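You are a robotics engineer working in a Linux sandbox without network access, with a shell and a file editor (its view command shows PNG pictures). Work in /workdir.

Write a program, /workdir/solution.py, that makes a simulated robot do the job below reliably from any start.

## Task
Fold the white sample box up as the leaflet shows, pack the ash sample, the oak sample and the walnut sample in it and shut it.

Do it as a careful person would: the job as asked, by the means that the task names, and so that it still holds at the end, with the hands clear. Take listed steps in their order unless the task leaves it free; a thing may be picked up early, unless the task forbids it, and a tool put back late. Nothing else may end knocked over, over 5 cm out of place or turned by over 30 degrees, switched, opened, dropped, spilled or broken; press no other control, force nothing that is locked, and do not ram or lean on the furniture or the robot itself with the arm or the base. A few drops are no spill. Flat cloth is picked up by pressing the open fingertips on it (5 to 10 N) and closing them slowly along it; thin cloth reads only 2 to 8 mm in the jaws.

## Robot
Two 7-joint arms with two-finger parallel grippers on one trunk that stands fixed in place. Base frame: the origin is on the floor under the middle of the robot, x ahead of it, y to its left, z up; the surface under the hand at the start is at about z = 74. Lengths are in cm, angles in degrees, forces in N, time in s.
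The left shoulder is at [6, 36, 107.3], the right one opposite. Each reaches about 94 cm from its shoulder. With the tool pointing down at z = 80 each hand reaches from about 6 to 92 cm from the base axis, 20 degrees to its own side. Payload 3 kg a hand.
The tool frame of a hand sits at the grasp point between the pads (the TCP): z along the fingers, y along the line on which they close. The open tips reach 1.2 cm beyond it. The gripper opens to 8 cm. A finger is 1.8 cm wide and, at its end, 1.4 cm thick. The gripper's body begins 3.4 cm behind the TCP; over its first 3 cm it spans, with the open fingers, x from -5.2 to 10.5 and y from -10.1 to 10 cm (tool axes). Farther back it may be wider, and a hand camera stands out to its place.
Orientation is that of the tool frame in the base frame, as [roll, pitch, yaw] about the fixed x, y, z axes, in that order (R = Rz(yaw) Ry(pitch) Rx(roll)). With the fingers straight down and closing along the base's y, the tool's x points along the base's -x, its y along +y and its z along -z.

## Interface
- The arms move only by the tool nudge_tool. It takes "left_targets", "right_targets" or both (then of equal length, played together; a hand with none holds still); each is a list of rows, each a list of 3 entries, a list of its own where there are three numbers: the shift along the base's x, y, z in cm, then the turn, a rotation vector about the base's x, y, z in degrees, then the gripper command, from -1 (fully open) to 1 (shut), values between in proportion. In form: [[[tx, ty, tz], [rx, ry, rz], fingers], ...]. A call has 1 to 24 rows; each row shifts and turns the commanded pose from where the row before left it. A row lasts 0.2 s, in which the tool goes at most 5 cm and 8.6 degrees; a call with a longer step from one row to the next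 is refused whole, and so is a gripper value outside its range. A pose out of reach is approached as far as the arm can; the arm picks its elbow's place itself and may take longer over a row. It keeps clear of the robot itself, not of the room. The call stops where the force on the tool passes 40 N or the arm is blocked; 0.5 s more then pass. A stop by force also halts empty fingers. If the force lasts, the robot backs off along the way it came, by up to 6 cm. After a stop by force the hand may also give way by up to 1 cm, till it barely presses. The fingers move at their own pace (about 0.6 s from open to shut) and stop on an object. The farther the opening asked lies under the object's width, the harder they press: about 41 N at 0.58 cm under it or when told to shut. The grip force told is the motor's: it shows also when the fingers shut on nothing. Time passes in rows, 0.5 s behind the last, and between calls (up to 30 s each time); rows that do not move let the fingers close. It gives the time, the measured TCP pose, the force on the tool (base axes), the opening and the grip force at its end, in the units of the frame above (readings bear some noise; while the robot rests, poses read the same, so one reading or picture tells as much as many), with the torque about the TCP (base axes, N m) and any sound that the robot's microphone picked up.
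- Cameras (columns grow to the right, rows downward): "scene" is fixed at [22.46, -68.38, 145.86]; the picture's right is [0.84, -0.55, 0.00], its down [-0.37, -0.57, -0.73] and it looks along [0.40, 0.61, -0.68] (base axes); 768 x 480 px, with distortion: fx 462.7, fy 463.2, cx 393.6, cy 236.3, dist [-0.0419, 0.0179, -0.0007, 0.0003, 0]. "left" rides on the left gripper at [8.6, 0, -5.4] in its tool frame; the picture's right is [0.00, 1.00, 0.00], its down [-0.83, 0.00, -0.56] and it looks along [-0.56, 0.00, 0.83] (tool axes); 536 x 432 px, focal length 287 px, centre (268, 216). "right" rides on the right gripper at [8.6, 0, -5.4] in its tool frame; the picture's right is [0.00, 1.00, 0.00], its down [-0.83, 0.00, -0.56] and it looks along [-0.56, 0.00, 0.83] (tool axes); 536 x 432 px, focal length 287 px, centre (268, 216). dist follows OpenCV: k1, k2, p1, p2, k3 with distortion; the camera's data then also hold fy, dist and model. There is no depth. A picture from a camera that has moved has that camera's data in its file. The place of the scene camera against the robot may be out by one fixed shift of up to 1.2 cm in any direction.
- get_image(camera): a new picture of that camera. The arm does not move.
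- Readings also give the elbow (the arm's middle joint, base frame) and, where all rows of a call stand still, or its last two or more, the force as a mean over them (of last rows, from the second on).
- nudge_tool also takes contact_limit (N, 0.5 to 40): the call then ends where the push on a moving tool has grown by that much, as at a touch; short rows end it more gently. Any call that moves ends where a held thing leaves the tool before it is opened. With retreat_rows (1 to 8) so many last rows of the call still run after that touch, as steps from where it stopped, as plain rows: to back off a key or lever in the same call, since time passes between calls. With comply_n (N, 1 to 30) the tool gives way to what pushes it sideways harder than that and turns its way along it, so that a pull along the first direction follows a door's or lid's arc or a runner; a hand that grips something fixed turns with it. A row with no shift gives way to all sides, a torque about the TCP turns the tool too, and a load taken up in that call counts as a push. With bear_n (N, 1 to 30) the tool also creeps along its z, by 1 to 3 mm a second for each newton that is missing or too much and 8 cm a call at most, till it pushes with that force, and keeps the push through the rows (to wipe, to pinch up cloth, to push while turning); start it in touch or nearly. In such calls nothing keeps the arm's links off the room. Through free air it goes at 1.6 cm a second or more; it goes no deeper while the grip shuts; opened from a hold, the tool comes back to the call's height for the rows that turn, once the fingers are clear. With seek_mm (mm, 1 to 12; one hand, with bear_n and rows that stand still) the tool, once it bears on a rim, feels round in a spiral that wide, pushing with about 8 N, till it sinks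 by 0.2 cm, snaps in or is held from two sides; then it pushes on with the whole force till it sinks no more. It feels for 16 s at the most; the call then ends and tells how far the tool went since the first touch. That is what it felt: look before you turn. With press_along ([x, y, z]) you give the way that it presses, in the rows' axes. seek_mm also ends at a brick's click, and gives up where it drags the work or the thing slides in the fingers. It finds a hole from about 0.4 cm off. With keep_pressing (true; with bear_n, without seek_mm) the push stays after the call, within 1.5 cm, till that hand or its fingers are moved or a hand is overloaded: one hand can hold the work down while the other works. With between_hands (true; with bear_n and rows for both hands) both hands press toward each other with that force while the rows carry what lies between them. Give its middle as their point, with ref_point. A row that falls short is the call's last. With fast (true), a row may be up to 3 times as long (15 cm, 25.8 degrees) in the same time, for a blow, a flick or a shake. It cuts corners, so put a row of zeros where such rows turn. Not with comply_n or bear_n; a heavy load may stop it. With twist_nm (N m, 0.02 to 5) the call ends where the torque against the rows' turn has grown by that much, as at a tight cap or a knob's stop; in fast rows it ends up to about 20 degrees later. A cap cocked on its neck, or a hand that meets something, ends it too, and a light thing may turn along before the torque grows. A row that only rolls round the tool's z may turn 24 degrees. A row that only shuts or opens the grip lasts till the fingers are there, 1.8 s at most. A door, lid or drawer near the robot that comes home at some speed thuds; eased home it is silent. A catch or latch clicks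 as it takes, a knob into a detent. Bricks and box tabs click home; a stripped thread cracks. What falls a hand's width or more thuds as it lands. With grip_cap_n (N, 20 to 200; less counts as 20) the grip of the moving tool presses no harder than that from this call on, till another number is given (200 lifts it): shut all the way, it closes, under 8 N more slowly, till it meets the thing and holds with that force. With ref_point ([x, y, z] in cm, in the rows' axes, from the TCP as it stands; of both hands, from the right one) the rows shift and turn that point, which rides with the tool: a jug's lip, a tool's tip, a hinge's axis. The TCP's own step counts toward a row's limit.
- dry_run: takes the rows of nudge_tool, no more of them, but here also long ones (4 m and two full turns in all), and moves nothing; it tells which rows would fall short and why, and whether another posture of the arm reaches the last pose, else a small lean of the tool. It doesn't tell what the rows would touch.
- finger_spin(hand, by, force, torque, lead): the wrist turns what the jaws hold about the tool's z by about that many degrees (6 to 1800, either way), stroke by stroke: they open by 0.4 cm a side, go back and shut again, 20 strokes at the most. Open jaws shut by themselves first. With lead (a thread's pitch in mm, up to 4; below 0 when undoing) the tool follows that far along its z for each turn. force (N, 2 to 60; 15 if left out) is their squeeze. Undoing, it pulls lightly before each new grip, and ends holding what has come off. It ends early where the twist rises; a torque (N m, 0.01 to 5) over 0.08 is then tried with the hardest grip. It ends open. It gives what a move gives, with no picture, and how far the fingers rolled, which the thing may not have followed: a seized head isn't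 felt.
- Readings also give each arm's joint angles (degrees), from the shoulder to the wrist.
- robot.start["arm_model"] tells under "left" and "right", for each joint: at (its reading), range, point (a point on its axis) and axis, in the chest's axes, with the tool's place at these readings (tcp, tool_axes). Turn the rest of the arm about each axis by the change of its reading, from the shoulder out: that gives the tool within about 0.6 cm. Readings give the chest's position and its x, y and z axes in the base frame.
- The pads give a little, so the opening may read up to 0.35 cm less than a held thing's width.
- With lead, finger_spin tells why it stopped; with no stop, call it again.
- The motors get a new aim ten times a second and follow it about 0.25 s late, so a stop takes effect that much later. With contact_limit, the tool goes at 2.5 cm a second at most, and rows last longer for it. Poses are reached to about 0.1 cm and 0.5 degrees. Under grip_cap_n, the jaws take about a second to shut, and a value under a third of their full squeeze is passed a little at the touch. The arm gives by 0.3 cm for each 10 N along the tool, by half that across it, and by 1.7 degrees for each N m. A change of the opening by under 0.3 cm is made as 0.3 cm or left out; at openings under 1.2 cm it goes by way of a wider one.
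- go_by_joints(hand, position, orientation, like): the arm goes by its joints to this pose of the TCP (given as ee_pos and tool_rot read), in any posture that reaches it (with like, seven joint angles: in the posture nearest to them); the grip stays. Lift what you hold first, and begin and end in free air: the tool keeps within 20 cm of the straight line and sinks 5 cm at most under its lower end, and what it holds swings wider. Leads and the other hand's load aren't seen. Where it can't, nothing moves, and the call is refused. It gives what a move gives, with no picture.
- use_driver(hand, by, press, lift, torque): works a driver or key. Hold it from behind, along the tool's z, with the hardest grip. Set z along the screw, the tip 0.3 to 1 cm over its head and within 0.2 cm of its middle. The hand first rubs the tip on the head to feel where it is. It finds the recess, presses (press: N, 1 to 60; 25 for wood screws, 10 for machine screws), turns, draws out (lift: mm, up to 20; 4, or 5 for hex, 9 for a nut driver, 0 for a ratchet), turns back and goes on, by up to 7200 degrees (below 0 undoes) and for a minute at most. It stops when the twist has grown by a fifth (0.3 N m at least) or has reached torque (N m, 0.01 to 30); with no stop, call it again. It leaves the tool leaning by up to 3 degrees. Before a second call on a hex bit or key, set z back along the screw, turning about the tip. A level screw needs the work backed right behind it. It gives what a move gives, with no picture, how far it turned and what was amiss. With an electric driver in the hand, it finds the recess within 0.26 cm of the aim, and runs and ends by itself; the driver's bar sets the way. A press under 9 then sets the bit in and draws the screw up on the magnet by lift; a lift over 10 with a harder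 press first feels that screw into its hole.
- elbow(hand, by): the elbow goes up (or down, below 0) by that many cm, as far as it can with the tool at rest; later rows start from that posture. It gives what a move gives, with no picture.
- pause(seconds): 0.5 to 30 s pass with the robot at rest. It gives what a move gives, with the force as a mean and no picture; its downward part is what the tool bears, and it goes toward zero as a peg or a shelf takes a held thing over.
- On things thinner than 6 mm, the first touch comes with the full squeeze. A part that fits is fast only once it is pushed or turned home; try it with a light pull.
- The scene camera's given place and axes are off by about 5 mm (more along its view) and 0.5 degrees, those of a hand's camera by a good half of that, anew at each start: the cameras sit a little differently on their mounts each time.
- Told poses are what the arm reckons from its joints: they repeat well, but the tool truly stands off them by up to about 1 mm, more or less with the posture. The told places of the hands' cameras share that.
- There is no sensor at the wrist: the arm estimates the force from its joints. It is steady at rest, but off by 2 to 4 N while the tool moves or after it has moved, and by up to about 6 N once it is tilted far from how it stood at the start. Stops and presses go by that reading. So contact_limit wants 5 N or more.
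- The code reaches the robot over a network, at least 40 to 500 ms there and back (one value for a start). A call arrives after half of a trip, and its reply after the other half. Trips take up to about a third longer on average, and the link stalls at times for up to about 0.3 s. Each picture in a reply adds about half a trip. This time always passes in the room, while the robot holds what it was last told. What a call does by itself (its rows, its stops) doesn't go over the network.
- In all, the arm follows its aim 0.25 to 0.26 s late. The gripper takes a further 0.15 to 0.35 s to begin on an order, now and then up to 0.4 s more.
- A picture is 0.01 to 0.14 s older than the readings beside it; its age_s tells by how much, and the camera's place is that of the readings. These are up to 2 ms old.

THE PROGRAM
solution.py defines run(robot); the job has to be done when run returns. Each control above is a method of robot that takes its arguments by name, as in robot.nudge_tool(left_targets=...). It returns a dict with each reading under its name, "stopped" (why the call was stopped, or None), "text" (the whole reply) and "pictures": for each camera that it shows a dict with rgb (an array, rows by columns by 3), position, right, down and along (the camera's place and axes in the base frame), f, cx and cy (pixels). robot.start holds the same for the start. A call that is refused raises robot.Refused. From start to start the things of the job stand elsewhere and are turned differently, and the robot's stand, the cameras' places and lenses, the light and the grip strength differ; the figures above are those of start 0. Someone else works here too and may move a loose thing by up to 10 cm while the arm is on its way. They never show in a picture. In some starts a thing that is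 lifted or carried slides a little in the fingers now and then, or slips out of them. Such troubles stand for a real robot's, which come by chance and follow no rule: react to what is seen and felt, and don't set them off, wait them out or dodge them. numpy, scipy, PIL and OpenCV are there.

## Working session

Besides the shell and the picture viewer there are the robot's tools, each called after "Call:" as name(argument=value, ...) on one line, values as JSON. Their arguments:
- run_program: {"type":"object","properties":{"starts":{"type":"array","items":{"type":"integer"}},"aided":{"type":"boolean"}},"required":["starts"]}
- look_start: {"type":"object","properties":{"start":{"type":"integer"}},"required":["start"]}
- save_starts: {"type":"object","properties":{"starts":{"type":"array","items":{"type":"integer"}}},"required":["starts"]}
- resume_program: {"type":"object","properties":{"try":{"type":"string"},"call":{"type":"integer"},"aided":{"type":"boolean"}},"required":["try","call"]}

Start 0 reads:
t: 0.0
left_ee_pos: [55.79, 25.18, 100.4]
left_tool_rot: [180.0, 0.0, 180.0]
left_wrist_force: [0.0, 0.0, 0.0]
left_wrist_torque: [0.0, 0.0, 0.0]
left_gripper_width: 8.01
left_grasp_force: 0.2
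left_joint angles: [8.7, -1.8, 3.5, 131.2, 0.2, 50.6, 12.1]
left_elbow: [13.11, 34.4, 139.11]
right_ee_pos: [50.07, -21.47, 104.23]
right_tool_rot: [-180.0, 0.0, 180.0]
right_wrist_force: [0.0, 0.0, 0.0]
right_wrist_torque: [0.0, 0.0, 0.0]
right_gripper_width: 8.01
right_grasp_force: 0.1
right_joint angles: [11.1, -12.4, 6.9, 136.9, 1.8, 55.4, 16.9]
right_elbow: [7.0, -34.79, 139.91]
chest position: [-0.01, -0.01, 107.31]
chest axes: [[1.0, -0.0002, 0.0], [0.0002, 1.0, 0.0], [0.0, 0.0, 1.0]]
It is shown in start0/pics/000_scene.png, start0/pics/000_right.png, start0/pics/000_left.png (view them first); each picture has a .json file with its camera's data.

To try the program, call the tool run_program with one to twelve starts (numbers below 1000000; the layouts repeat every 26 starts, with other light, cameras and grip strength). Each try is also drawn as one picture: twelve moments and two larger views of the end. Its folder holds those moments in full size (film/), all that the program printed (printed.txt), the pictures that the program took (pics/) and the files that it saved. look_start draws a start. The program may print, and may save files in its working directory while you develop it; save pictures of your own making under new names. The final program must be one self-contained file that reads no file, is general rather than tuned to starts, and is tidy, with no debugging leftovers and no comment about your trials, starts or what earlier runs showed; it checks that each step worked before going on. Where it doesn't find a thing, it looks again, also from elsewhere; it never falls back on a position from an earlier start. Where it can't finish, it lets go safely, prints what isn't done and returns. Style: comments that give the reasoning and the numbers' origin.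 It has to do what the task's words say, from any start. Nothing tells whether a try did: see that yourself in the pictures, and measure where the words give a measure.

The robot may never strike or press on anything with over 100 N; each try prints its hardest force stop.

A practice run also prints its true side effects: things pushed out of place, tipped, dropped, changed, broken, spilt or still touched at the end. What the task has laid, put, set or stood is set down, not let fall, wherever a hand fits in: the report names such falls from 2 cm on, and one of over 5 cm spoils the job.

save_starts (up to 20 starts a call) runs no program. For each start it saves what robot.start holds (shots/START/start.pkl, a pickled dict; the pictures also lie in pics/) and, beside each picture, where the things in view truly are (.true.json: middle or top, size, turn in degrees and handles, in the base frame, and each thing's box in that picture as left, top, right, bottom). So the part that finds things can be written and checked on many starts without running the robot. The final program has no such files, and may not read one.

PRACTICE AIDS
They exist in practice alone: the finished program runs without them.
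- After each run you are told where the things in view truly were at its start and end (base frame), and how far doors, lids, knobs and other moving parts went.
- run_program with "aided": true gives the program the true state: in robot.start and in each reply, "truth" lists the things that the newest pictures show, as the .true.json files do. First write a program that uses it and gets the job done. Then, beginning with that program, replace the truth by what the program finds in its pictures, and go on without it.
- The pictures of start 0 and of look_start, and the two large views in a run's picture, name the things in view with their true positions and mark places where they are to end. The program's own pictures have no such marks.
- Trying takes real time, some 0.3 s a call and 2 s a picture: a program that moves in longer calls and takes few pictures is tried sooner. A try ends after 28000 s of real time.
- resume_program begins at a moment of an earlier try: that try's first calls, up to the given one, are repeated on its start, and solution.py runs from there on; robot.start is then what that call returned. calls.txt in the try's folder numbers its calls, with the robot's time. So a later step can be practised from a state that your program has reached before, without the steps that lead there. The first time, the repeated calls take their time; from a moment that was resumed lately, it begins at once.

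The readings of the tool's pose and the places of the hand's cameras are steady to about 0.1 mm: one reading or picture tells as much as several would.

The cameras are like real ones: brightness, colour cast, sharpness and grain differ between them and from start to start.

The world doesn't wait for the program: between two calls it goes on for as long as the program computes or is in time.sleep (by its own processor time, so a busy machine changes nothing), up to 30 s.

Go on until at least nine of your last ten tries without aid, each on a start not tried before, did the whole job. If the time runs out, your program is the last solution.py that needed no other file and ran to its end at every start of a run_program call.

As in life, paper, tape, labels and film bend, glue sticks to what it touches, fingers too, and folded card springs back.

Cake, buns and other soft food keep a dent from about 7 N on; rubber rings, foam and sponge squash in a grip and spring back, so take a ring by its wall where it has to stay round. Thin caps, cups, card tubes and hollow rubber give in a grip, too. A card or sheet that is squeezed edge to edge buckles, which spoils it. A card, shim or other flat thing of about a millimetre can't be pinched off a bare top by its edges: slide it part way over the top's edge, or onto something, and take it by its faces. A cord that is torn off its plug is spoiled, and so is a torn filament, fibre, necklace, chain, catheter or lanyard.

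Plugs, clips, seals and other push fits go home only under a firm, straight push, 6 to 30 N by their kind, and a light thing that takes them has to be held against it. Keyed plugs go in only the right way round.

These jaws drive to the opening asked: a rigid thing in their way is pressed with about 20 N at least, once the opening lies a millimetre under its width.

```bash
cd /workdir; ls -laR . | head -60; cat start0/pics/*.json; nproc; free -g; python3 -V
```

```text
.:
total 16
drwxr-xr-x  4 agent agent 4096 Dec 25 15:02 .
drwxr-xr-x 22 root  root  4096 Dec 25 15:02 ..
drwxr-xr-x  2 agent agent 4096 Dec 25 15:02 pics
drwxr-xr-x  3 agent agent 4096 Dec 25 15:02 start0

./pics:
total 8
drwxr-xr-x 2 agent agent 4096 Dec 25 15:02 .
drwxr-xr-x 4 agent agent 4096 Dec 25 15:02 ..

./start0:
total 12
drwxr-xr-x 3 agent agent 4096 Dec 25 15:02 .
drwxr-xr-x 4 agent agent 4096 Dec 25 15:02 ..
drwxr-xr-x 2 agent agent 4096 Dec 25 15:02 pics

./start0/pics:
total 1140
drwxr-xr-x 2 agent agent   4096 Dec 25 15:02 .
drwxr-xr-x 3 agent agent   4096 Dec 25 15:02 ..
-rw-r--r-- 1 agent agent    195 Jan  1  1970 000_left.json
-rw-r--r-- 1 agent agent 271079 Jan  1  1970 000_left.png
-rw-r--r-- 1 agent agent    190 Jan  1  1970 000_right.json
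-rw-r--r-- 1 agent agent 290607 Jan  1  1970 000_right.png
-rw-r--r-- 1 agent agent    276 Jan  1  1970 000_scene.json
-rw-r--r-- 1 agent agent 578242 Jan  1  1970 000_scene.png
{"position": [47.04, 25.34, 105.84], "right": [0.0015, 1.0, -0.0009], "down": [0.8273, -0.0008, 0.5617], "along": [0.5617, -0.0015, -0.8273], "f": 287.3, "cx": 268.0, "cy": 216.0, "age_s": 0.041}{"position": [41.46, -21.47, 109.63], "right": [0.0009, 1.0, 0.0], "down": [0.827, -0.0007, 0.5622], "along": [0.5622, -0.0005, -0.827], "f": 287.3, "cx": 268.0, "cy": 216.0, "age_s": 0.033}{"position": [22.46, -68.38, 145.86], "right": [0.8366, -0.5479, 0.0], "down": [-0.3715, -0.5673, -0.7349], "along": [0.4026, 0.6148, -0.6782], "f": 462.7, "cx": 393.6, "cy": 236.3, "fy": 463.2, "dist": [-0.0419, 0.0179, -0.0007, 0.0003, 0], "model": "radial", "age_s": 0.039}2
               total        used        free      shared  buff/cache   available
Mem:               3           0           3           0           0           3
Swap:              0           0           0
Python 3.13.15
```

View /workdir/start0/pics/000_scene.png

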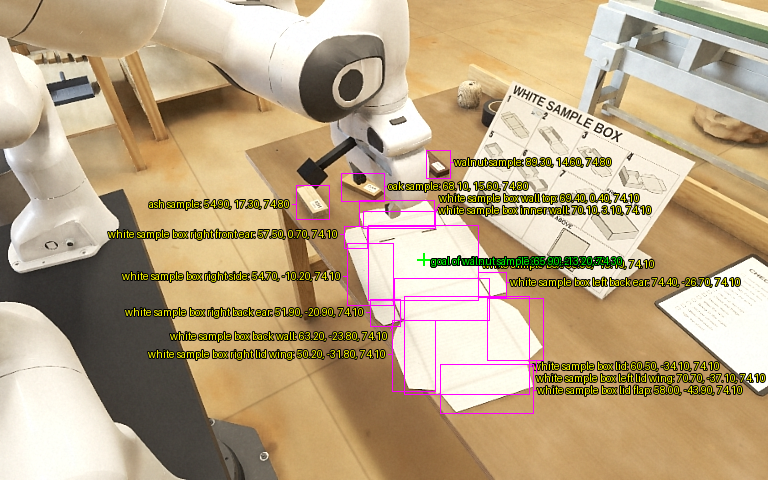

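View /workdir/start0/pics/000_right.png

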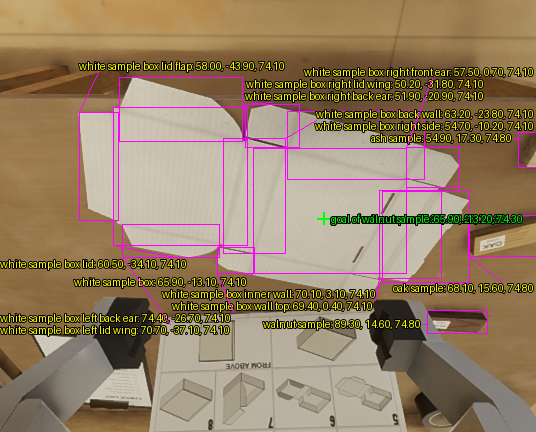

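View /workdir/start0/pics/000_left.png

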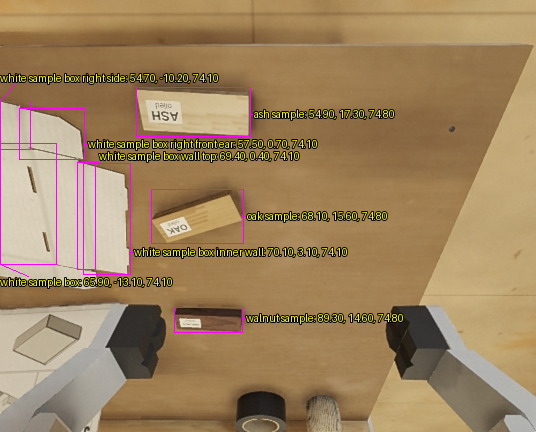

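Call:
save_starts(starts=[0,1,2,3,4,5,6,7,8,9,10,11,12])

```text
shots/0: start.pkl, pics/000_scene.true.json, pics/000_right.true.json, pics/000_left.true.json
shots/1: start.pkl, pics/000_scene.true.json, pics/000_right.true.json, pics/000_left.true.json
shots/2: start.pkl, pics/000_scene.true.json, pics/000_right.true.json, pics/000_left.true.json
shots/3: start.pkl, pics/000_scene.true.json, pics/000_right.true.json, pics/000_left.true.json
shots/4: start.pkl, pics/000_scene.true.json, pics/000_right.true.json, pics/000_left.true.json
shots/5: start.pkl, pics/000_scene.true.json, pics/000_right.true.json, pics/000_left.true.json
shots/6: start.pkl, pics/000_scene.true.json, pics/000_right.true.json, pics/000_left.true.json
shots/7: start.pkl, pics/000_scene.true.json, pics/000_right.true.json, pics/000_left.true.json
shots/8: start.pkl, pics/000_scene.true.json, pics/000_right.true.json, pics/000_left.true.json
shots/9: start.pkl, pics/000_scene.true.json, pics/000_right.true.json, pics/000_left.true.json
shots/10: start.pkl, pics/000_scene.true.json, pics/000_right.true.json, pics/000_left.true.json
shots/11: start.pkl, pics/000_scene.true.json, pics/000_right.true.json, pics/000_left.true.json
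shots/12: start.pkl, pics/000_scene.true.json, pics/000_right.true.json, pics/000_left.true.json
```

```bash
cd /workdir; ls shots/0 shots/0/pics; cat shots/0/pics/000_scene.true.json; echo; python3 -c "
import pickle
d=pickle.load(open('shots/0/start.pkl','rb'))
for k,v in d.items():
    if k=='pictures':
        for c,p in v.items(): print(c,{a:(b.shape if hasattr(b,'shape') and a=='rgb' else b) for a,b in p.items()})
    else: print(k,repr(v))
"
```

```text
shots/0:
pics
start.pkl

shots/0/pics:
000_left.json
000_left.png
000_left.true.json
000_right.json
000_right.png
000_right.true.json
000_scene.json
000_scene.png
000_scene.true.json
{"time_s": 0.0, "things": [{"name": "white sample box", "centre": [65.9, -13.1, 74.1], "size": [18.3, 17.3, 0.3], "yaw": 166.0, "tilt": 0, "foot_top_z": [74.0, 74.3], "box": [368, 225, 478, 300]}, {"name": "ash sample", "centre": [54.9, 17.3, 74.8], "size": [11.0, 4.0, 1.7], "yaw": -93.0, "tilt": 0, "foot_top_z": [74.0, 75.7], "box": [296, 185, 329, 219]}, {"name": "white sample box inside", "top": [65.9, -13.2, 74.3], "size": [15.6, 13.6], "yaw": 166.0}, {"name": "oak sample", "centre": [68.1, 15.6, 74.8], "size": [11.0, 4.0, 1.7], "yaw": -70.0, "tilt": 0, "foot_top_z": [74.0, 75.7], "box": [341, 173, 384, 201]}, {"name": "walnut sample", "centre": [89.3, 14.6, 74.8], "size": [11.0, 4.0, 1.7], "yaw": -94.0, "tilt": 0, "foot_top_z": [74.0, 75.7], "box": [426, 150, 450, 178]}, {"name": "white sample box right back ear", "centre": [51.9, -20.9, 74.1], "handles": [[51.8, -23.0, 74.1]], "moves": "turns", "axis": [-0.97, 0.25, 0.0], "pivot": [52.6, -18.2, 74.1], "now": 0.0, "shut_open": [90.0, 0.0], "box": [370, 299, 400, 326]}, {"name": "white sample box right lid wing", "centre": [50.2, -31.8, 74.1], "handles": [[48.5, -32.5, 74.1]], "moves":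 "turns", "axis": [0.25, 0.97, 0.0], "pivot": [52.1, -31.9, 74.1], "now": 0.0, "shut_open": [90.0, 0.0], "box": [392, 320, 435, 391]}, {"name": "white sample box right side", "centre": [54.7, -10.2, 74.1], "moves": "turns", "axis": [0.25, 0.97, 0.0], "pivot": [57.1, -10.8, 74.1], "now": 0.0, "shut_open": [90.0, 0.0], "box": [347, 243, 393, 305]}, {"name": "white sample box back wall", "centre": [63.2, -23.8, 74.1], "moves": "turns", "axis": [-0.97, 0.25, 0.0], "pivot": [63.8, -21.5, 74.1], "now": -0.0, "shut_open": [90.0, 0.0], "box": [394, 278, 489, 320]}, {"name": "white sample box lid", "centre": [60.5, -34.1, 74.1], "moves": "turns", "axis": [-0.97, 0.25, 0.0], "pivot": [62.5, -26.2, 74.1], "now": 0.0, "shut_open": [90.0, 0.0], "box": [404, 296, 529, 394]}, {"name": "white sample box right front ear", "centre": [57.5, 0.7, 74.1], "handles": [[58.5, 2.8, 74.1]], "moves": "turns", "axis": [0.97, -0.25, 0.0], "pivot": [56.7, -2.1, 74.1], "now": -0.0, "shut_open": [90.0, 0.0], "box": [344, 226, 367, 248]}, {"name": "white sample box inner wall", "centre": [70.1, 3.1, 74.1], "handles": [[70.5, 4.6, 74.1]], "moves": "turns", "axis": [0.97, -0.25, 0.0], "pivot": [69.5, 0.7, 74.1], "now": -0.0, "shut_open": [90.0, 0.0], "box": [359, 200, 434, 226]}, {"name": "white sample box lid flap", "centre": [58.0, -43.9, 74.1], "handles": [[57.6, -45.2, 74.1]], "moves": "turns", "axis": [-0.97, 0.25, 0.0], "pivot": [58.5, -42.0, 74.1], "now": 0.0, "shut_open": [90.0, 0.0], "box": [440, 364, 533, 413]}, {"name": "white sample box wall top", "centre": [69.4, 0.4, 74.1], "moves": "turns", "axis": [0.97, -0.25, 0.0], "pivot": [69.3, 0.1, 74.1], "now": -0.0, "shut_open": [90.0, 0.0], "box": [363, 211, 435, 228]}, {"name": "white sample box left back ear", "centre": [74.4, -26.7, 74.1], "handles":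 [[72.9, -28.5, 74.1]], "moves": "turns", "axis": [-0.97, 0.25, 0.0], "pivot": [75.2, -24.0, 74.1], "now": 0.0, "shut_open": [90.0, 0.0], "box": [478, 272, 506, 297]}, {"name": "white sample box left lid wing", "centre": [70.7, -37.1, 74.1], "handles": [[71.8, -38.5, 74.1]], "moves": "turns", "axis": [-0.25, -0.97, 0.0], "pivot": [68.9, -36.3, 74.1], "now": 0.0, "shut_open": [90.0, 0.0], "box": [487, 298, 543, 360]}]}
stopped None
text 't: 0.0\nleft_ee_pos: [55.79, 25.18, 100.4]\nleft_tool_rot: [180.0, 0.0, 180.0]\nleft_wrist_force: [0.0, 0.0, 0.0]\nleft_wrist_torque: [0.0, 0.0, 0.0]\nleft_gripper_width: 8.01\nleft_grasp_force: 0.2\nleft_joint angles: [8.7, -1.8, 3.5, 131.2, 0.2, 50.6, 12.1]\nleft_elbow: [13.11, 34.4, 139.11]\nright_ee_pos: [50.07, -21.47, 104.23]\nright_tool_rot: [-180.0, 0.0, 180.0]\nright_wrist_force: [0.0, 0.0, 0.0]\nright_wrist_torque: [0.0, 0.0, 0.0]\nright_gripper_width: 8.01\nright_grasp_force: 0.1\nright_joint angles: [11.1, -12.4, 6.9, 136.9, 1.8, 55.4, 16.9]\nright_elbow: [7.0, -34.79, 139.91]\nchest position: [-0.01, -0.01, 107.31]\nchest axes: [[1.0, -0.0002, 0.0], [0.0002, 1.0, 0.0], [0.0, 0.0, 1.0]]'
t 0.0
left_ee_pos [55.79, 25.18, 100.4]
left_tool_rot [180.0, 0.0, 180.0]
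left_wrist_force [0.0, 0.0, 0.0]
left_wrist_torque [0.0, 0.0, 0.0]
left_gripper_width 8.01
left_grasp_force 0.2
left_joint angles [8.7, -1.8, 3.5, 131.2, 0.2, 50.6, 12.1]
left_elbow [13.11, 34.4, 139.11]
right_ee_pos [50.07, -21.47, 104.23]
right_tool_rot [-180.0, 0.0, 180.0]
right_wrist_force [0.0, 0.0, 0.0]
right_wrist_torque [0.0, 0.0, 0.0]
right_gripper_width 8.01
right_grasp_force 0.1
right_joint angles [11.1, -12.4, 6.9, 136.9, 1.8, 55.4, 16.9]
right_elbow [7.0, -34.79, 139.91]
chest position [-0.01, -0.01, 107.31]
chest axes [[1.0, -0.0002, 0.0], [0.0002, 1.0, 0.0], [0.0, 0.0, 1.0]]
scene {'position': array([ 22.46, -68.38, 145.86]), 'right': array([ 0.8366, -0.5479,  0.    ]), 'down': array([-0.3715, -0.5673, -0.7349]), 'along': array([ 0.4026,  0.6148, -0.6782]), 'f': 462.7, 'cx': 393.6, 'cy': 236.3, 'fy': 463.2, 'dist': array([-0.0419,  0.0179, -0.0007,  0.0003,  0.    ]), 'model': 'radial', 'age_s': 0.039, 'rgb': (480, 768, 3)}
right {'position': array([ 41.46, -21.47, 109.63]), 'right': array([9.e-04, 1.e+00, 0.e+00]), 'down': array([ 8.270e-01, -7.000e-04,  5.622e-01]), 'along': array([ 5.622e-01, -5.000e-04, -8.270e-01]), 'f': 287.3, 'cx': 268.0, 'cy': 216.0, 'age_s': 0.033, 'rgb': (432, 536, 3)}
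left {'position': array([ 47.04,  25.34, 105.84]), 'right': array([ 1.5e-03,  1.0e+00, -9.0e-04]), 'down': array([ 8.273e-01, -8.000e-04,  5.617e-01]), 'along': array([ 0.5617, -0.0015, -0.8273]), 'f': 287.3, 'cx': 268.0, 'cy': 216.0, 'age_s': 0.041, 'rgb': (432, 536, 3)}
arm_model {'left': {'at': [8.69, -1.8, 3.54, 131.25, 0.16, 50.58, 12.09], 'range': [[-164.0, 164.0], [-99.0, 99.0], [-164.0, 164.0], [6.0, 174.0], [-164.0, 164.0], [-33.0, 179.0], [-209.0, 119.0]], 'point': [[6.0, 36.0, 0.0], [6.0, 36.0, 0.0], [5.02, 36.15, 31.58], [13.08, 34.4, 31.84], [47.19, 27.05, 13.82], [47.19, 27.05, 13.82], [55.79, 25.2, 3.11]], 'axis': [[0.0, 0.0, -1.0], [0.1511, 0.9885, 0.0], [0.0311, -0.0048, -0.9995], [0.2118, 0.9773, 0.0019], [-0.755, 0.1623, 0.6354], [0.21, 0.9777, -0.0003], [0.0005, 0.0002, 1.0]], 'slides': [False, False, False, False, False, False, False], 'tcp': [55.78, 25.2, -6.89], 'tool_axes': [[-1.0, 0.0006, 0.0005], [0.0006, 1.0, -0.0002], [-0.0005, -0.0002, -1.0]]}, 'right': {'at': [11.1, -12.42, 6.93, 136.91, 1.81, 55.42, 16.86], 'range': [[-164.0, 164.0], [-99.0, 99.0], [-164.0, 164.0], [6.0, 174.0], [-164.0, 164.0], [-33.0, 179.0], [-209.0, 119.0]], 'point': [[6.0, -36.0, 0.0], [6.0, -36.0, 0.0], [-0.67, -37.31, 30.86], [6.99, -34.79, 32.62], [41.65, -24.02, 17.63], [41.65, -24.02, 17.63], [50.08, -21.47, 6.93]], 'axis': [[0.0, 0.0, 1.0], [-0.1926, 0.9813, 0.0], [-0.211, -0.0414, 0.9766], [-0.3068, 0.9514, -0.026], [0.7882, 0.2387, -0.5673], [-0.2898, 0.9571, 0.0001], [0.0003, 0.0002, -1.0]], 'slides': [False, False, False, False, False, False, False], 'tcp': [50.08, -21.47, -3.07], 'tool_axes': [[-1.0, 0.0003, -0.0003], [0.0003, 1.0, 0.0002], [0.0003, 0.0002, -1.0]]}}
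```

Call:
save_starts(starts=[13,14,15,16,17,18,19,20,21,22,23,24,25])

```text
shots/13: start.pkl, pics/000_scene.true.json, pics/000_right.true.json, pics/000_left.true.json
shots/14: start.pkl, pics/000_scene.true.json, pics/000_right.true.json, pics/000_left.true.json
shots/15: start.pkl, pics/000_scene.true.json, pics/000_right.true.json, pics/000_left.true.json
shots/16: start.pkl, pics/000_scene.true.json, pics/000_right.true.json, pics/000_left.true.json
shots/17: start.pkl, pics/000_scene.true.json, pics/000_right.true.json, pics/000_left.true.json
shots/18: start.pkl, pics/000_scene.true.json, pics/000_right.true.json, pics/000_left.true.json
shots/19: start.pkl, pics/000_scene.true.json, pics/000_right.true.json, pics/000_left.true.json
shots/20: start.pkl, pics/000_scene.true.json, pics/000_right.true.json, pics/000_left.true.json
shots/21: start.pkl, pics/000_scene.true.json, pics/000_right.true.json, pics/000_left.true.json
shots/22: start.pkl, pics/000_scene.true.json, pics/000_right.true.json, pics/000_left.true.json
shots/23: start.pkl, pics/000_scene.true.json, pics/000_right.true.json, pics/000_left.true.json
shots/24: start.pkl, pics/000_scene.true.json, pics/000_right.true.json, pics/000_left.true.json
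shots/25: start.pkl, pics/000_scene.true.json, pics/000_right.true.json, pics/000_left.true.json
```

```bash
cd /workdir; mkdir -p v; python3 -c "
import pickle,cv2,numpy as np,json
ims=[]
for s in range(26):
    d=pickle.load(open(f'shots/{s}/start.pkl','rb'))
    ims.append(cv2.resize(d['pictures']['scene']['rgb'][...,::-1],(512,320),interpolation=cv2.INTER_AREA))
    T={}
    for c in ['scene','left','right']:
        for t in json.load(open(f'shots/{s}/pics/000_{c}.true.json'))['things']: T[t['name']]=t
    print(s,d['left_ee_pos'],d['right_ee_pos'])
    for n,t in T.items():
        if 'size' in t: print('    ',n,t.get('centre',t.get('top')),t['size'],t['yaw'])
ims+= [ims[0]*0]
for k in range(3):
    cv2.imwrite(f'v/all{k}.png',np.vstack([np.hstack(ims[k*9+i*3:k*9+i*3+3]) for i in range(3)]))
d=pickle.load(open(f'shots/0/start.pkl','rb'))
cv2.imwrite('v/s0.png',cv2.resize(d['pictures']['scene']['rgb'][60:420,280:720,::-1],None,fx=3,fy=3,interpolation=cv2.INTER_CUBIC))
cv2.imwrite('v/r0.png',cv2.resize(d['pictures']['right']['rgb'][...,::-1],None,fx=2.5,fy=2.5,interpolation=cv2.INTER_CUBIC))
"
```

```text
0 [55.79, 25.18, 100.4] [50.07, -21.47, 104.23]
     white sample box [65.9, -13.1, 74.1] [18.3, 17.3, 0.3] 166.0
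     ash sample [54.9, 17.3, 74.8] [11.0, 4.0, 1.7] -93.0
     white sample box inside [65.9, -13.2, 74.3] [15.6, 13.6] 166.0
     oak sample [68.1, 15.6, 74.8] [11.0, 4.0, 1.7] -70.0
     walnut sample [89.3, 14.6, 74.8] [11.0, 4.0, 1.7] -94.0
1 [47.66, 31.7, 102.07] [47.95, -7.87, 106.04]
     white sample box [66.2, -1.2, 74.1] [18.3, 17.3, 0.3] 133.0
     ash sample [46.1, 34.1, 74.8] [11.0, 4.0, 1.7] -84.0
     white sample box inside [66.1, -1.3, 74.3] [15.6, 13.6] 133.0
     oak sample [53.5, 22.4, 74.8] [11.0, 4.0, 1.7] -17.0
     walnut sample [83.2, 24.0, 74.8] [11.0, 4.0, 1.7] 80.0
2 [46.94, 27.54, 104.49] [56.59, -22.87, 99.13]
     white sample box [61.4, -13.2, 74.1] [18.3, 17.3, 0.3] 162.0
     ash sample [53.7, 20.1, 74.8] [11.0, 4.0, 1.7] -56.0
     white sample box inside [61.4, -13.4, 74.3] [15.6, 13.6] 162.0
     oak sample [69.7, 24.7, 74.8] [11.0, 4.0, 1.7] -73.0
     walnut sample [78.5, 8.8, 74.8] [11.0, 4.0, 1.7] -124.0
3 [57.08, 27.7, 97.76] [48.19, -26.09, 106.23]
     white sample box [62.6, -19.1, 74.1] [18.3, 17.3, 0.3] -179.0
     ash sample [60.1, 8.2, 74.8] [11.0, 4.0, 1.7] 53.0
     white sample box inside [62.6, -19.2, 74.3] [15.6, 13.6] -179.0
     oak sample [59.4, 17.9, 74.8] [11.0, 4.0, 1.7] 5.0
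     walnut sample [76.0, 12.8, 74.8] [11.0, 4.0, 1.7] -74.0
4 [54.75, 31.94, 106.6] [64.17, -10.11, 108.22]
     white sample box [62.4, -9.8, 74.1] [18.3, 17.3, 0.3] 150.0
     ash sample [54.0, 33.5, 74.8] [11.0, 4.0, 1.7] -160.0
     white sample box inside [62.3, -9.9, 74.3] [15.6, 13.6] 150.0
     oak sample [59.6, 21.6, 74.8] [11.0, 4.0, 1.7] -139.0
     walnut sample [81.2, 23.9, 74.8] [11.0, 4.0, 1.7] 8.0
     leaflet [96.2, -8.0, 87.3] [42.0, 19.3, 26.5] -79.0
5 [53.59, 25.18, 101.17] [57.33, -32.21, 100.61]
     white sample box [67.9, -18.3, 74.1] [18.3, 17.3, 0.3] 156.0
     ash sample [53.1, 13.0, 74.8] [11.0, 4.0, 1.7] 130.0
     white sample box inside [67.8, -18.5, 74.3] [15.6, 13.6] 156.0
     oak sample [81.3, 12.6, 74.8] [11.0, 4.0, 1.7] 79.0
     walnut sample [66.7, 14.4, 74.8] [11.0, 4.0, 1.7] -157.0
6 [56.97, 18.09, 98.74] [53.71, -25.61, 107.0]
     white sample box [62.7, -19.0, 74.1] [18.3, 17.3, 0.3] -180.0
     ash sample [53.1, 11.3, 74.8] [11.0, 4.0, 1.7] 50.0
     white sample box inside [62.7, -19.2, 74.3] [15.6, 13.6] -180.0
     oak sample [63.4, 10.4, 74.8] [11.0, 4.0, 1.7] -90.0
     walnut sample [82.8, 11.3, 74.8] [11.0, 4.0, 1.7] -127.0
7 [62.32, 20.88, 102.84] [49.38, -26.67, 101.68]
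     white sample box [69.6, -23.3, 74.1] [18.3, 17.3, 0.3] 160.0
     ash sample [61.8, 9.0, 74.8] [11.0, 4.0, 1.7] 109.0
     white sample box inside [69.5, -23.5, 74.3] [15.6, 13.6] 160.0
     oak sample [70.9, 9.3, 74.8] [11.0, 4.0, 1.7] -73.0
     walnut sample [82.1, 1.1, 74.8] [11.0, 4.0, 1.7] -55.0
8 [58.86, 33.22, 100.74] [53.46, -23.94, 100.87]
     white sample box [71.3, -13.1, 74.1] [18.3, 17.3, 0.3] -171.0
     ash sample [67.2, 24.8, 74.8] [11.0, 4.0, 1.7] 87.0
     white sample box inside [71.3, -13.3, 74.3] [15.6, 13.6] -171.0
     oak sample [59.1, 7.8, 74.8] [11.0, 4.0, 1.7] 23.0
     walnut sample [84.0, 17.2, 74.8] [11.0, 4.0, 1.7] -154.0
9 [61.97, 31.66, 97.25] [51.42, -23.55, 103.22]
     white sample box [68.7, -14.1, 74.1] [18.3, 17.3, 0.3] -170.0
     ash sample [55.2, 11.0, 74.8] [11.0, 4.0, 1.7] 63.0
     white sample box inside [68.8, -14.3, 74.3] [15.6, 13.6] -170.0
     oak sample [64.1, 13.9, 74.8] [11.0, 4.0, 1.7] -86.0
     walnut sample [78.1, 18.4, 74.8] [11.0, 4.0, 1.7] -47.0
10 [47.88, 33.86, 103.19] [48.03, -6.88, 99.4]
     white sample box [52.4, -2.3, 74.1] [18.3, 17.3, 0.3] 164.0
     ash sample [82.0, 19.7, 74.8] [11.0, 4.0, 1.7] 18.0
     white sample box inside [52.3, -2.4, 74.3] [15.6, 13.6] 164.0
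     oak sample [59.0, 27.0, 74.8] [11.0, 4.0, 1.7] -86.0
     walnut sample [70.5, 22.2, 74.8] [11.0, 4.0, 1.7] -104.0
11 [56.54, 30.7, 101.82] [58.52, -15.46, 105.79]
     white sample box [64.1, -5.2, 74.1] [18.3, 17.3, 0.3] -167.0
     ash sample [46.1, 19.8, 74.8] [11.0, 4.0, 1.7] 158.0
     white sample box inside [64.1, -5.3, 74.3] [15.6, 13.6] -167.0
     oak sample [61.7, 24.7, 74.8] [11.0, 4.0, 1.7] -165.0
     walnut sample [71.5, 21.6, 74.8] [11.0, 4.0, 1.7] 89.0
12 [45.27, 29.24, 99.31] [57.89, -16.49, 104.13]
     white sample box [70.9, -8.8, 74.1] [18.3, 17.3, 0.3] -172.0
     ash sample [63.4, 22.0, 74.8] [11.0, 4.0, 1.7] -89.0
     white sample box inside [70.9, -9.0, 74.3] [15.6, 13.6] -172.0
     oak sample [72.1, 20.5, 74.8] [11.0, 4.0, 1.7] -65.0
     walnut sample [83.9, 24.3, 74.8] [11.0, 4.0, 1.7] -153.0
13 [53.81, 20.64, 100.55] [53.28, -27.45, 100.33]
     white sample box [68.7, -22.4, 74.1] [18.3, 17.3, 0.3] 175.0
     ash sample [59.7, 19.5, 74.8] [11.0, 4.0, 1.7] -28.0
     white sample box inside [68.7, -22.5, 74.3] [15.6, 13.6] 175.0
     oak sample [49.5, 5.2, 74.8] [11.0, 4.0, 1.7] 2.0
     walnut sample [81.6, 16.2, 74.8] [11.0, 4.0, 1.7] 167.0
14 [49.67, 14.53, 100.79] [51.88, -30.35, 106.82]
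     white sample box [61.2, -22.4, 74.1] [18.3, 17.3, 0.3] 160.0
     ash sample [62.7, 10.7, 74.8] [11.0, 4.0, 1.7] -89.0
     white sample box inside [61.1, -22.5, 74.3] [15.6, 13.6] 160.0
     oak sample [47.7, 3.3, 74.8] [11.0, 4.0, 1.7] 76.0
     walnut sample [77.9, 3.8, 74.8] [11.0, 4.0, 1.7] -88.0
15 [59.66, 32.9, 97.54] [50.25, -13.73, 107.81]
     white sample box [67.1, -4.6, 74.1] [18.3, 17.3, 0.3] -173.0
     ash sample [63.9, 26.2, 74.8] [11.0, 4.0, 1.7] -95.0
     white sample box inside [67.1, -4.8, 74.3] [15.6, 13.6] -173.0
     oak sample [75.8, 23.6, 74.8] [11.0, 4.0, 1.7] 16.0
     walnut sample [89.9, 9.2, 74.8] [11.0, 4.0, 1.7] 140.0
16 [62.21, 31.93, 104.04] [61.26, -22.19, 102.52]
     white sample box [62.7, -13.7, 74.1] [18.3, 17.3, 0.3] 168.0
     ash sample [56.4, 14.8, 74.8] [11.0, 4.0, 1.7] 132.0
     white sample box inside [62.7, -13.9, 74.3] [15.6, 13.6] 168.0
     oak sample [74.1, 15.2, 74.8] [11.0, 4.0, 1.7] -23.0
     walnut sample [75.0, 28.7, 74.8] [11.0, 4.0, 1.7] 157.0
17 [54.03, 22.34, 106.08] [46.62, -27.67, 106.22]
     white sample box [66.1, -19.1, 74.1] [18.3, 17.3, 0.3] -159.0
     ash sample [56.6, 6.2, 74.8] [11.0, 4.0, 1.7] 153.0
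     white sample box inside [66.2, -19.3, 74.3] [15.6, 13.6] -159.0
     oak sample [69.7, 9.7, 74.8] [11.0, 4.0, 1.7] 0.0
     walnut sample [87.4, 4.3, 74.8] [11.0, 4.0, 1.7] 91.0
18 [50.21, 25.32, 102.79] [50.72, -9.83, 108.08]
     white sample box [70.2, -5.5, 74.1] [18.3, 17.3, 0.3] -163.0
     ash sample [62.6, 22.2, 74.8] [11.0, 4.0, 1.7] 89.0
     white sample box inside [70.3, -5.6, 74.3] [15.6, 13.6] -163.0
     oak sample [70.3, 26.2, 74.8] [11.0, 4.0, 1.7] -90.0
     walnut sample [92.1, 29.4, 74.8] [11.0, 4.0, 1.7] -119.0
19 [54.54, 17.8, 105.16] [59.08, -30.91, 104.94]
     white sample box [67.7, -22.8, 74.1] [18.3, 17.3, 0.3] 151.0
     ash sample [61.0, 5.8, 74.8] [11.0, 4.0, 1.7] -2.0
     white sample box inside [67.6, -23.0, 74.3] [15.6, 13.6] 151.0
     oak sample [63.8, 29.5, 74.8] [11.0, 4.0, 1.7] -142.0
     walnut sample [85.0, 20.1, 74.8] [11.0, 4.0, 1.7] 24.0
20 [52.02, 29.75, 98.46] [47.62, -24.18, 99.84]
     white sample box [65.9, -14.5, 74.1] [18.3, 17.3, 0.3] 152.0
     ash sample [55.5, 10.3, 74.8] [11.0, 4.0, 1.7] -173.0
     white sample box inside [65.8, -14.6, 74.3] [15.6, 13.6] 152.0
     oak sample [67.8, 16.5, 74.8] [11.0, 4.0, 1.7] -126.0
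     walnut sample [81.9, 12.5, 74.8] [11.0, 4.0, 1.7] 33.0
21 [49.87, 23.47, 100.88] [53.25, -18.01, 105.99]
     white sample box [65.9, -15.5, 74.1] [18.3, 17.3, 0.3] 169.0
     ash sample [66.1, 10.0, 74.8] [11.0, 4.0, 1.7] -178.0
     white sample box inside [65.8, -15.7, 74.3] [15.6, 13.6] 169.0
     oak sample [68.9, 20.9, 74.8] [11.0, 4.0, 1.7] -99.0
     walnut sample [80.6, 6.8, 74.8] [11.0, 4.0, 1.7] 118.0
22 [60.19, 24.89, 100.28] [60.23, -24.49, 103.58]
     white sample box [68.2, -22.3, 74.1] [18.3, 17.3, 0.3] 169.0
     ash sample [63.0, 11.9, 74.8] [11.0, 4.0, 1.7] 37.0
     white sample box inside [68.1, -22.4, 74.3] [15.6, 13.6] 169.0
     oak sample [90.8, 20.0, 74.8] [11.0, 4.0, 1.7] -61.0
     walnut sample [78.6, 1.3, 74.8] [11.0, 4.0, 1.7] -32.0
23 [52.46, 15.34, 99.1] [60.55, -27.37, 97.23]
     white sample box [68.0, -24.0, 74.1] [18.3, 17.3, 0.3] -166.0
     ash sample [65.9, 11.1, 74.8] [11.0, 4.0, 1.7] -131.0
     white sample box inside [68.1, -24.2, 74.3] [15.6, 13.6] -166.0
     oak sample [74.9, 10.6, 74.8] [11.0, 4.0, 1.7] 86.0
     walnut sample [54.1, 3.4, 74.8] [11.0, 4.0, 1.7] -111.0
24 [49.98, 12.8, 106.29] [60.09, -32.58, 101.89]
     white sample box [61.1, -23.8, 74.1] [18.3, 17.3, 0.3] 153.0
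     ash sample [69.8, 3.0, 74.8] [11.0, 4.0, 1.7] 43.0
     white sample box inside [61.0, -24.0, 74.3] [15.6, 13.6] 153.0
     oak sample [53.2, 10.7, 74.8] [11.0, 4.0, 1.7] 95.0
     walnut sample [85.3, 11.9, 74.8] [11.0, 4.0, 1.7] 30.0
25 [49.78, 16.48, 101.31] [54.07, -29.77, 100.26]
     white sample box [65.9, -24.8, 74.1] [18.3, 17.3, 0.3] 154.0
     ash sample [52.3, 1.1, 74.8] [11.0, 4.0, 1.7] 73.0
     white sample box inside [65.8, -24.9, 74.3] [15.6, 13.6] 154.0
     oak sample [65.3, 5.8, 74.8] [11.0, 4.0, 1.7] -100.0
     walnut sample [80.0, 0.3, 74.8] [11.0, 4.0, 1.7] -133.0
```

View /workdir/v/s0.png

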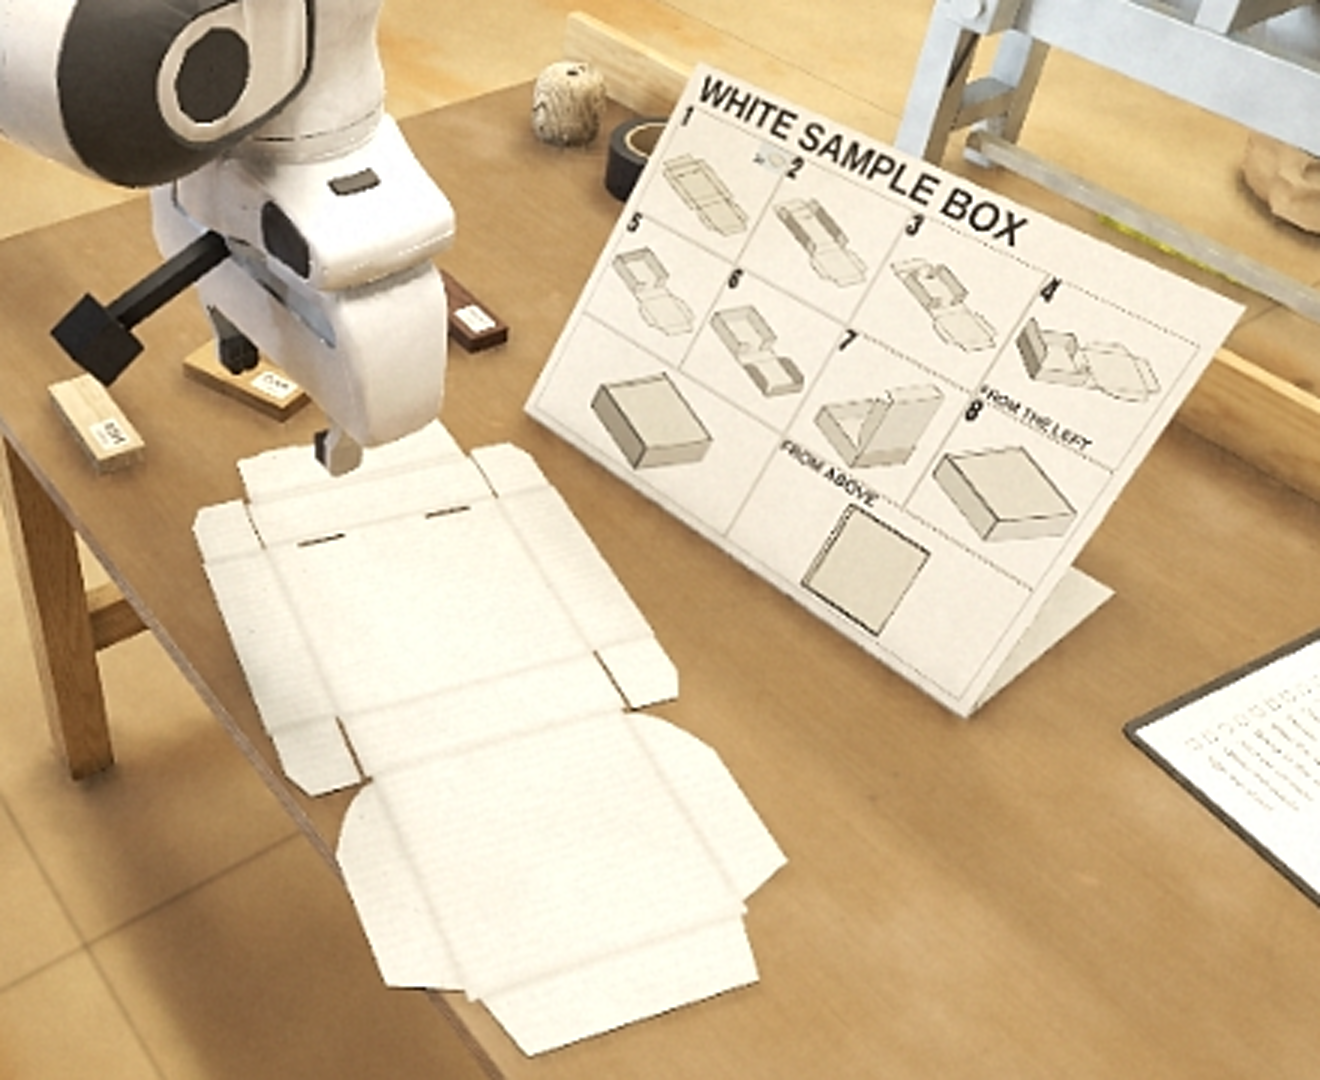

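View /workdir/v/r0.png

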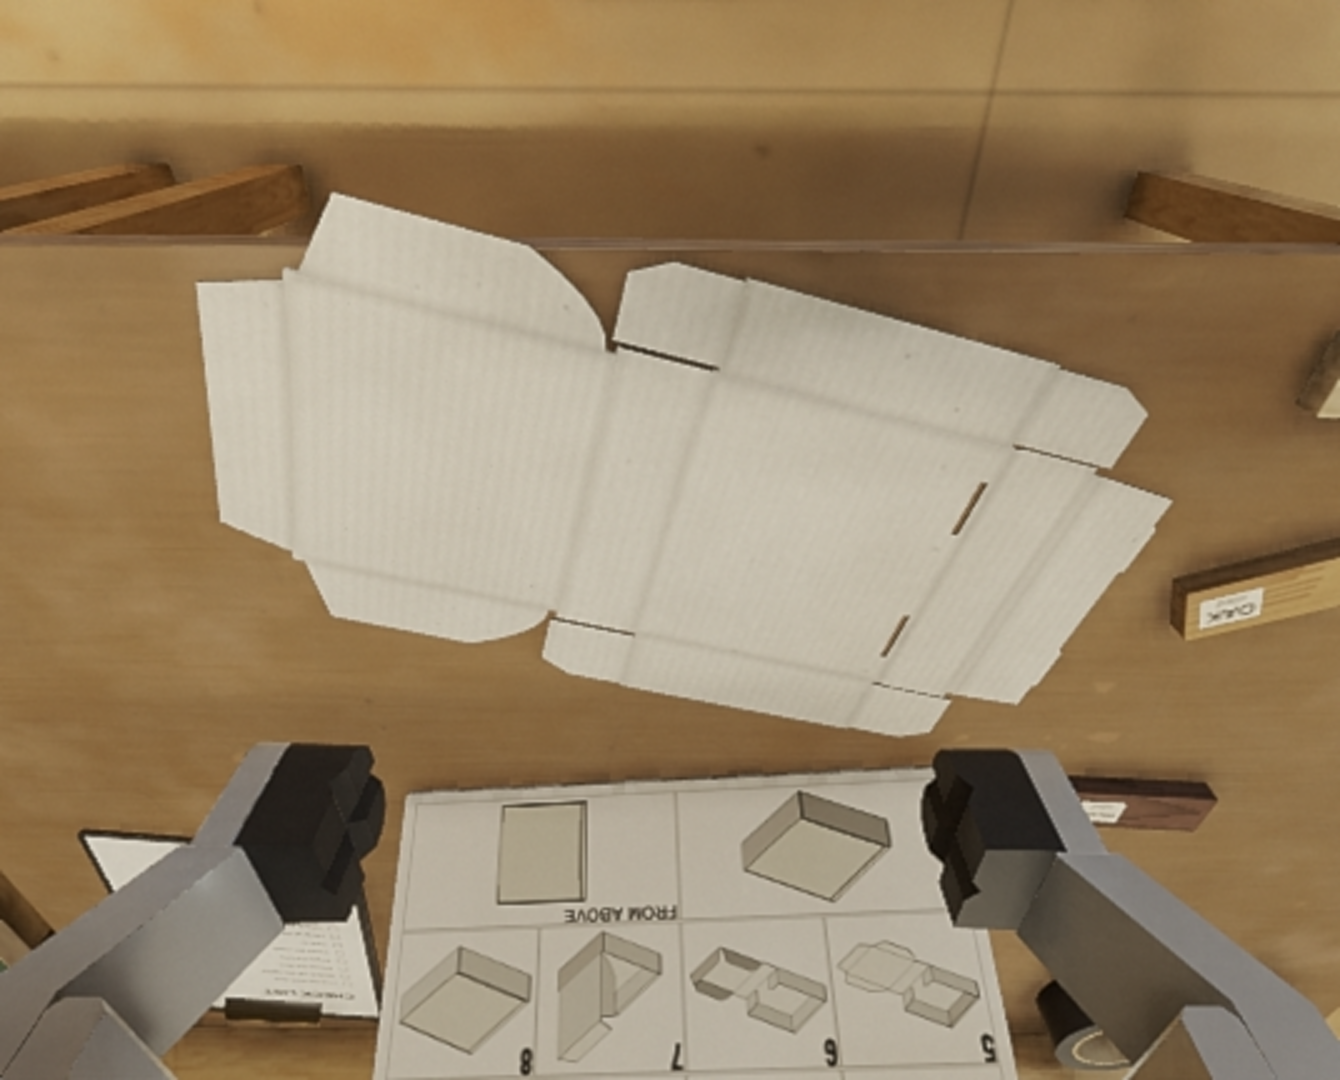

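View /workdir/v/all0.png

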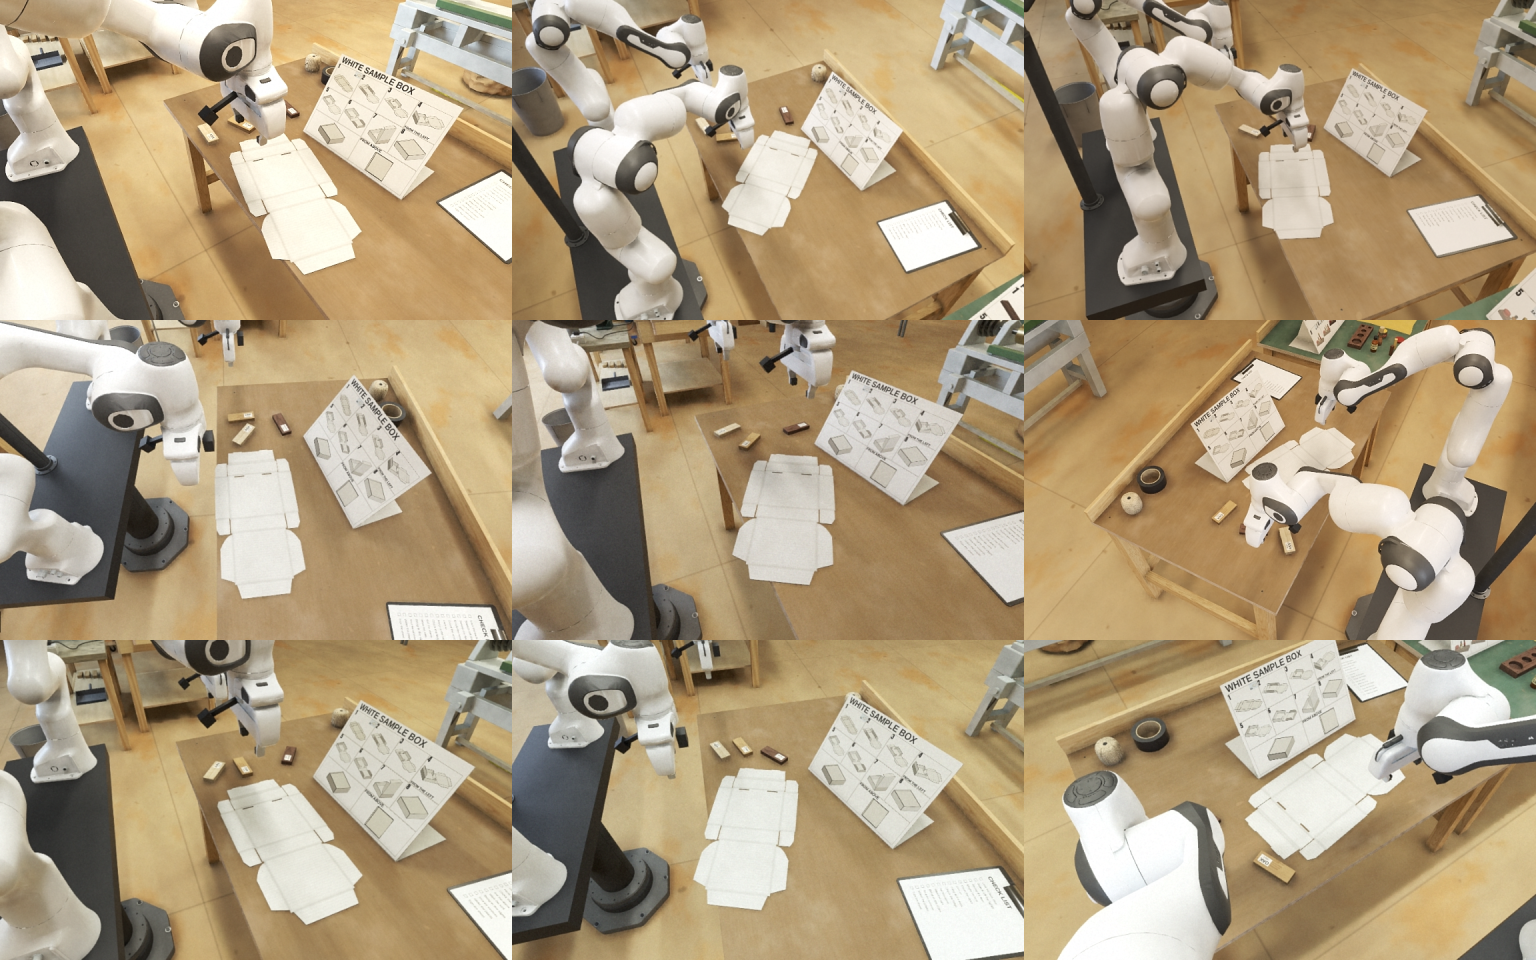

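```bash
mkdir -p /workdir/dev; cd /workdir; cat > dev/base0.py <<'EOF'
import numpy as np, cv2, math, time, pickle
from scipy.spatial.transform import Rotation as Rot

def A(*a): return np.array(a if len(a)>1 else a[0],float)
def unit(v): v=np.asarray(v,float); return v/np.linalg.norm(v)
def rot(axis,deg): return Rot.from_rotvec(unit(axis)*math.radians(deg)).as_matrix()
def frame(z,y):
    z=unit(z); y=np.asarray(y,float); y=unit(y-z*(y@z)); return np.column_stack([np.cross(y,z),y,z])
class Bot:
    def __init__(s,robot):
        s.r=robot; s.last=robot.start
        s.p={};s.R={};s.g={}
        for h in ('left','right'):
            s.sync(h); s.g[h]=1-robot.start[h+'_gripper_width']/4.0
            s.g[h]=float(np.clip(s.g[h],-1,1))
    def meas(s,h):
        return A(s.last[h+'_ee_pos']),Rot.from_euler('xyz',s.last[h+'_tool_rot'],degrees=True).as_matrix()
    def sync(s,h): s.p[h],s.R[h]=s.meas(h)
    def go(s,h,p=None,R=None,g=None,step=4.0,**kw):
        p=s.p[h] if p is None else A(p); R=s.R[h] if R is None else R; g=s.g[h] if g is None else g
        d=p-s.p[h]; rv=Rot.from_matrix(R@s.R[h].T).as_rotvec(degrees=True)
        n=max(1,int(math.ceil(max(np.linalg.norm(d)/step,np.linalg.norm(rv)/8.0))))
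        rows=[[list(map(float,d/n)),list(map(float,rv/n)),float(g)]]*n
        for i in range(0,n,24):
            s.last=s.r.nudge_tool(**{h+'_targets':rows[i:i+24]},**kw)
            if s.last['stopped']: break
        s.p[h],s.R[h],s.g[h]=p,R,g
        if s.last['stopped']:
            print('STOP',h,s.last['stopped']); s.sync(h)
        return s.last
    def pic(s,c):
        return s.r.get_image(camera=c)['pictures'][c]
def cam_pose(c,look,right):
    # tool pose that puts the hand camera at c looking along look
    look=unit(look); right=A(right); right=unit(right-look*(right@look)); down=np.cross(look,right)
    Mc=np.column_stack([right,down,look]); Mt=np.column_stack([[0,1,0],unit([-.827,0,-.562]),unit([-.562,0,.827])])
    R=Mc@Mt.T
    return A(c)-R@A(8.6,0,-5.4),R
EOF
cat > dev/t1.py <<'EOF'
def run(robot):
    b=Bot(robot)
    yaw=math.radians(-79); u=A(math.cos(yaw),math.sin(yaw),0); n=A(u[1],-u[0],0)  # n toward the robot
    print(n)
    c=A(96.2,-8,87.3)
    nn=unit(n*0.85+A(0,0,0.55))
    for du,dv,d in ((0,0,30),(-12,5,20),(0,5,20),(12,5,20),(-12,-3,20),(0,-3,20),(12,-3,20)):
        up=np.cross(nn,u)
        if up[2]<0: up=-up
        p,R=cam_pose(c+u*du+up*dv+nn*d,-nn,-u)
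        r=b.go('right',p,R)
        print(p,r['text'],list(r['pictures']))
        b.pic('right')
EOF
cat dev/base0.py dev/t1.py > solution.py
```

```text
(no output)
```

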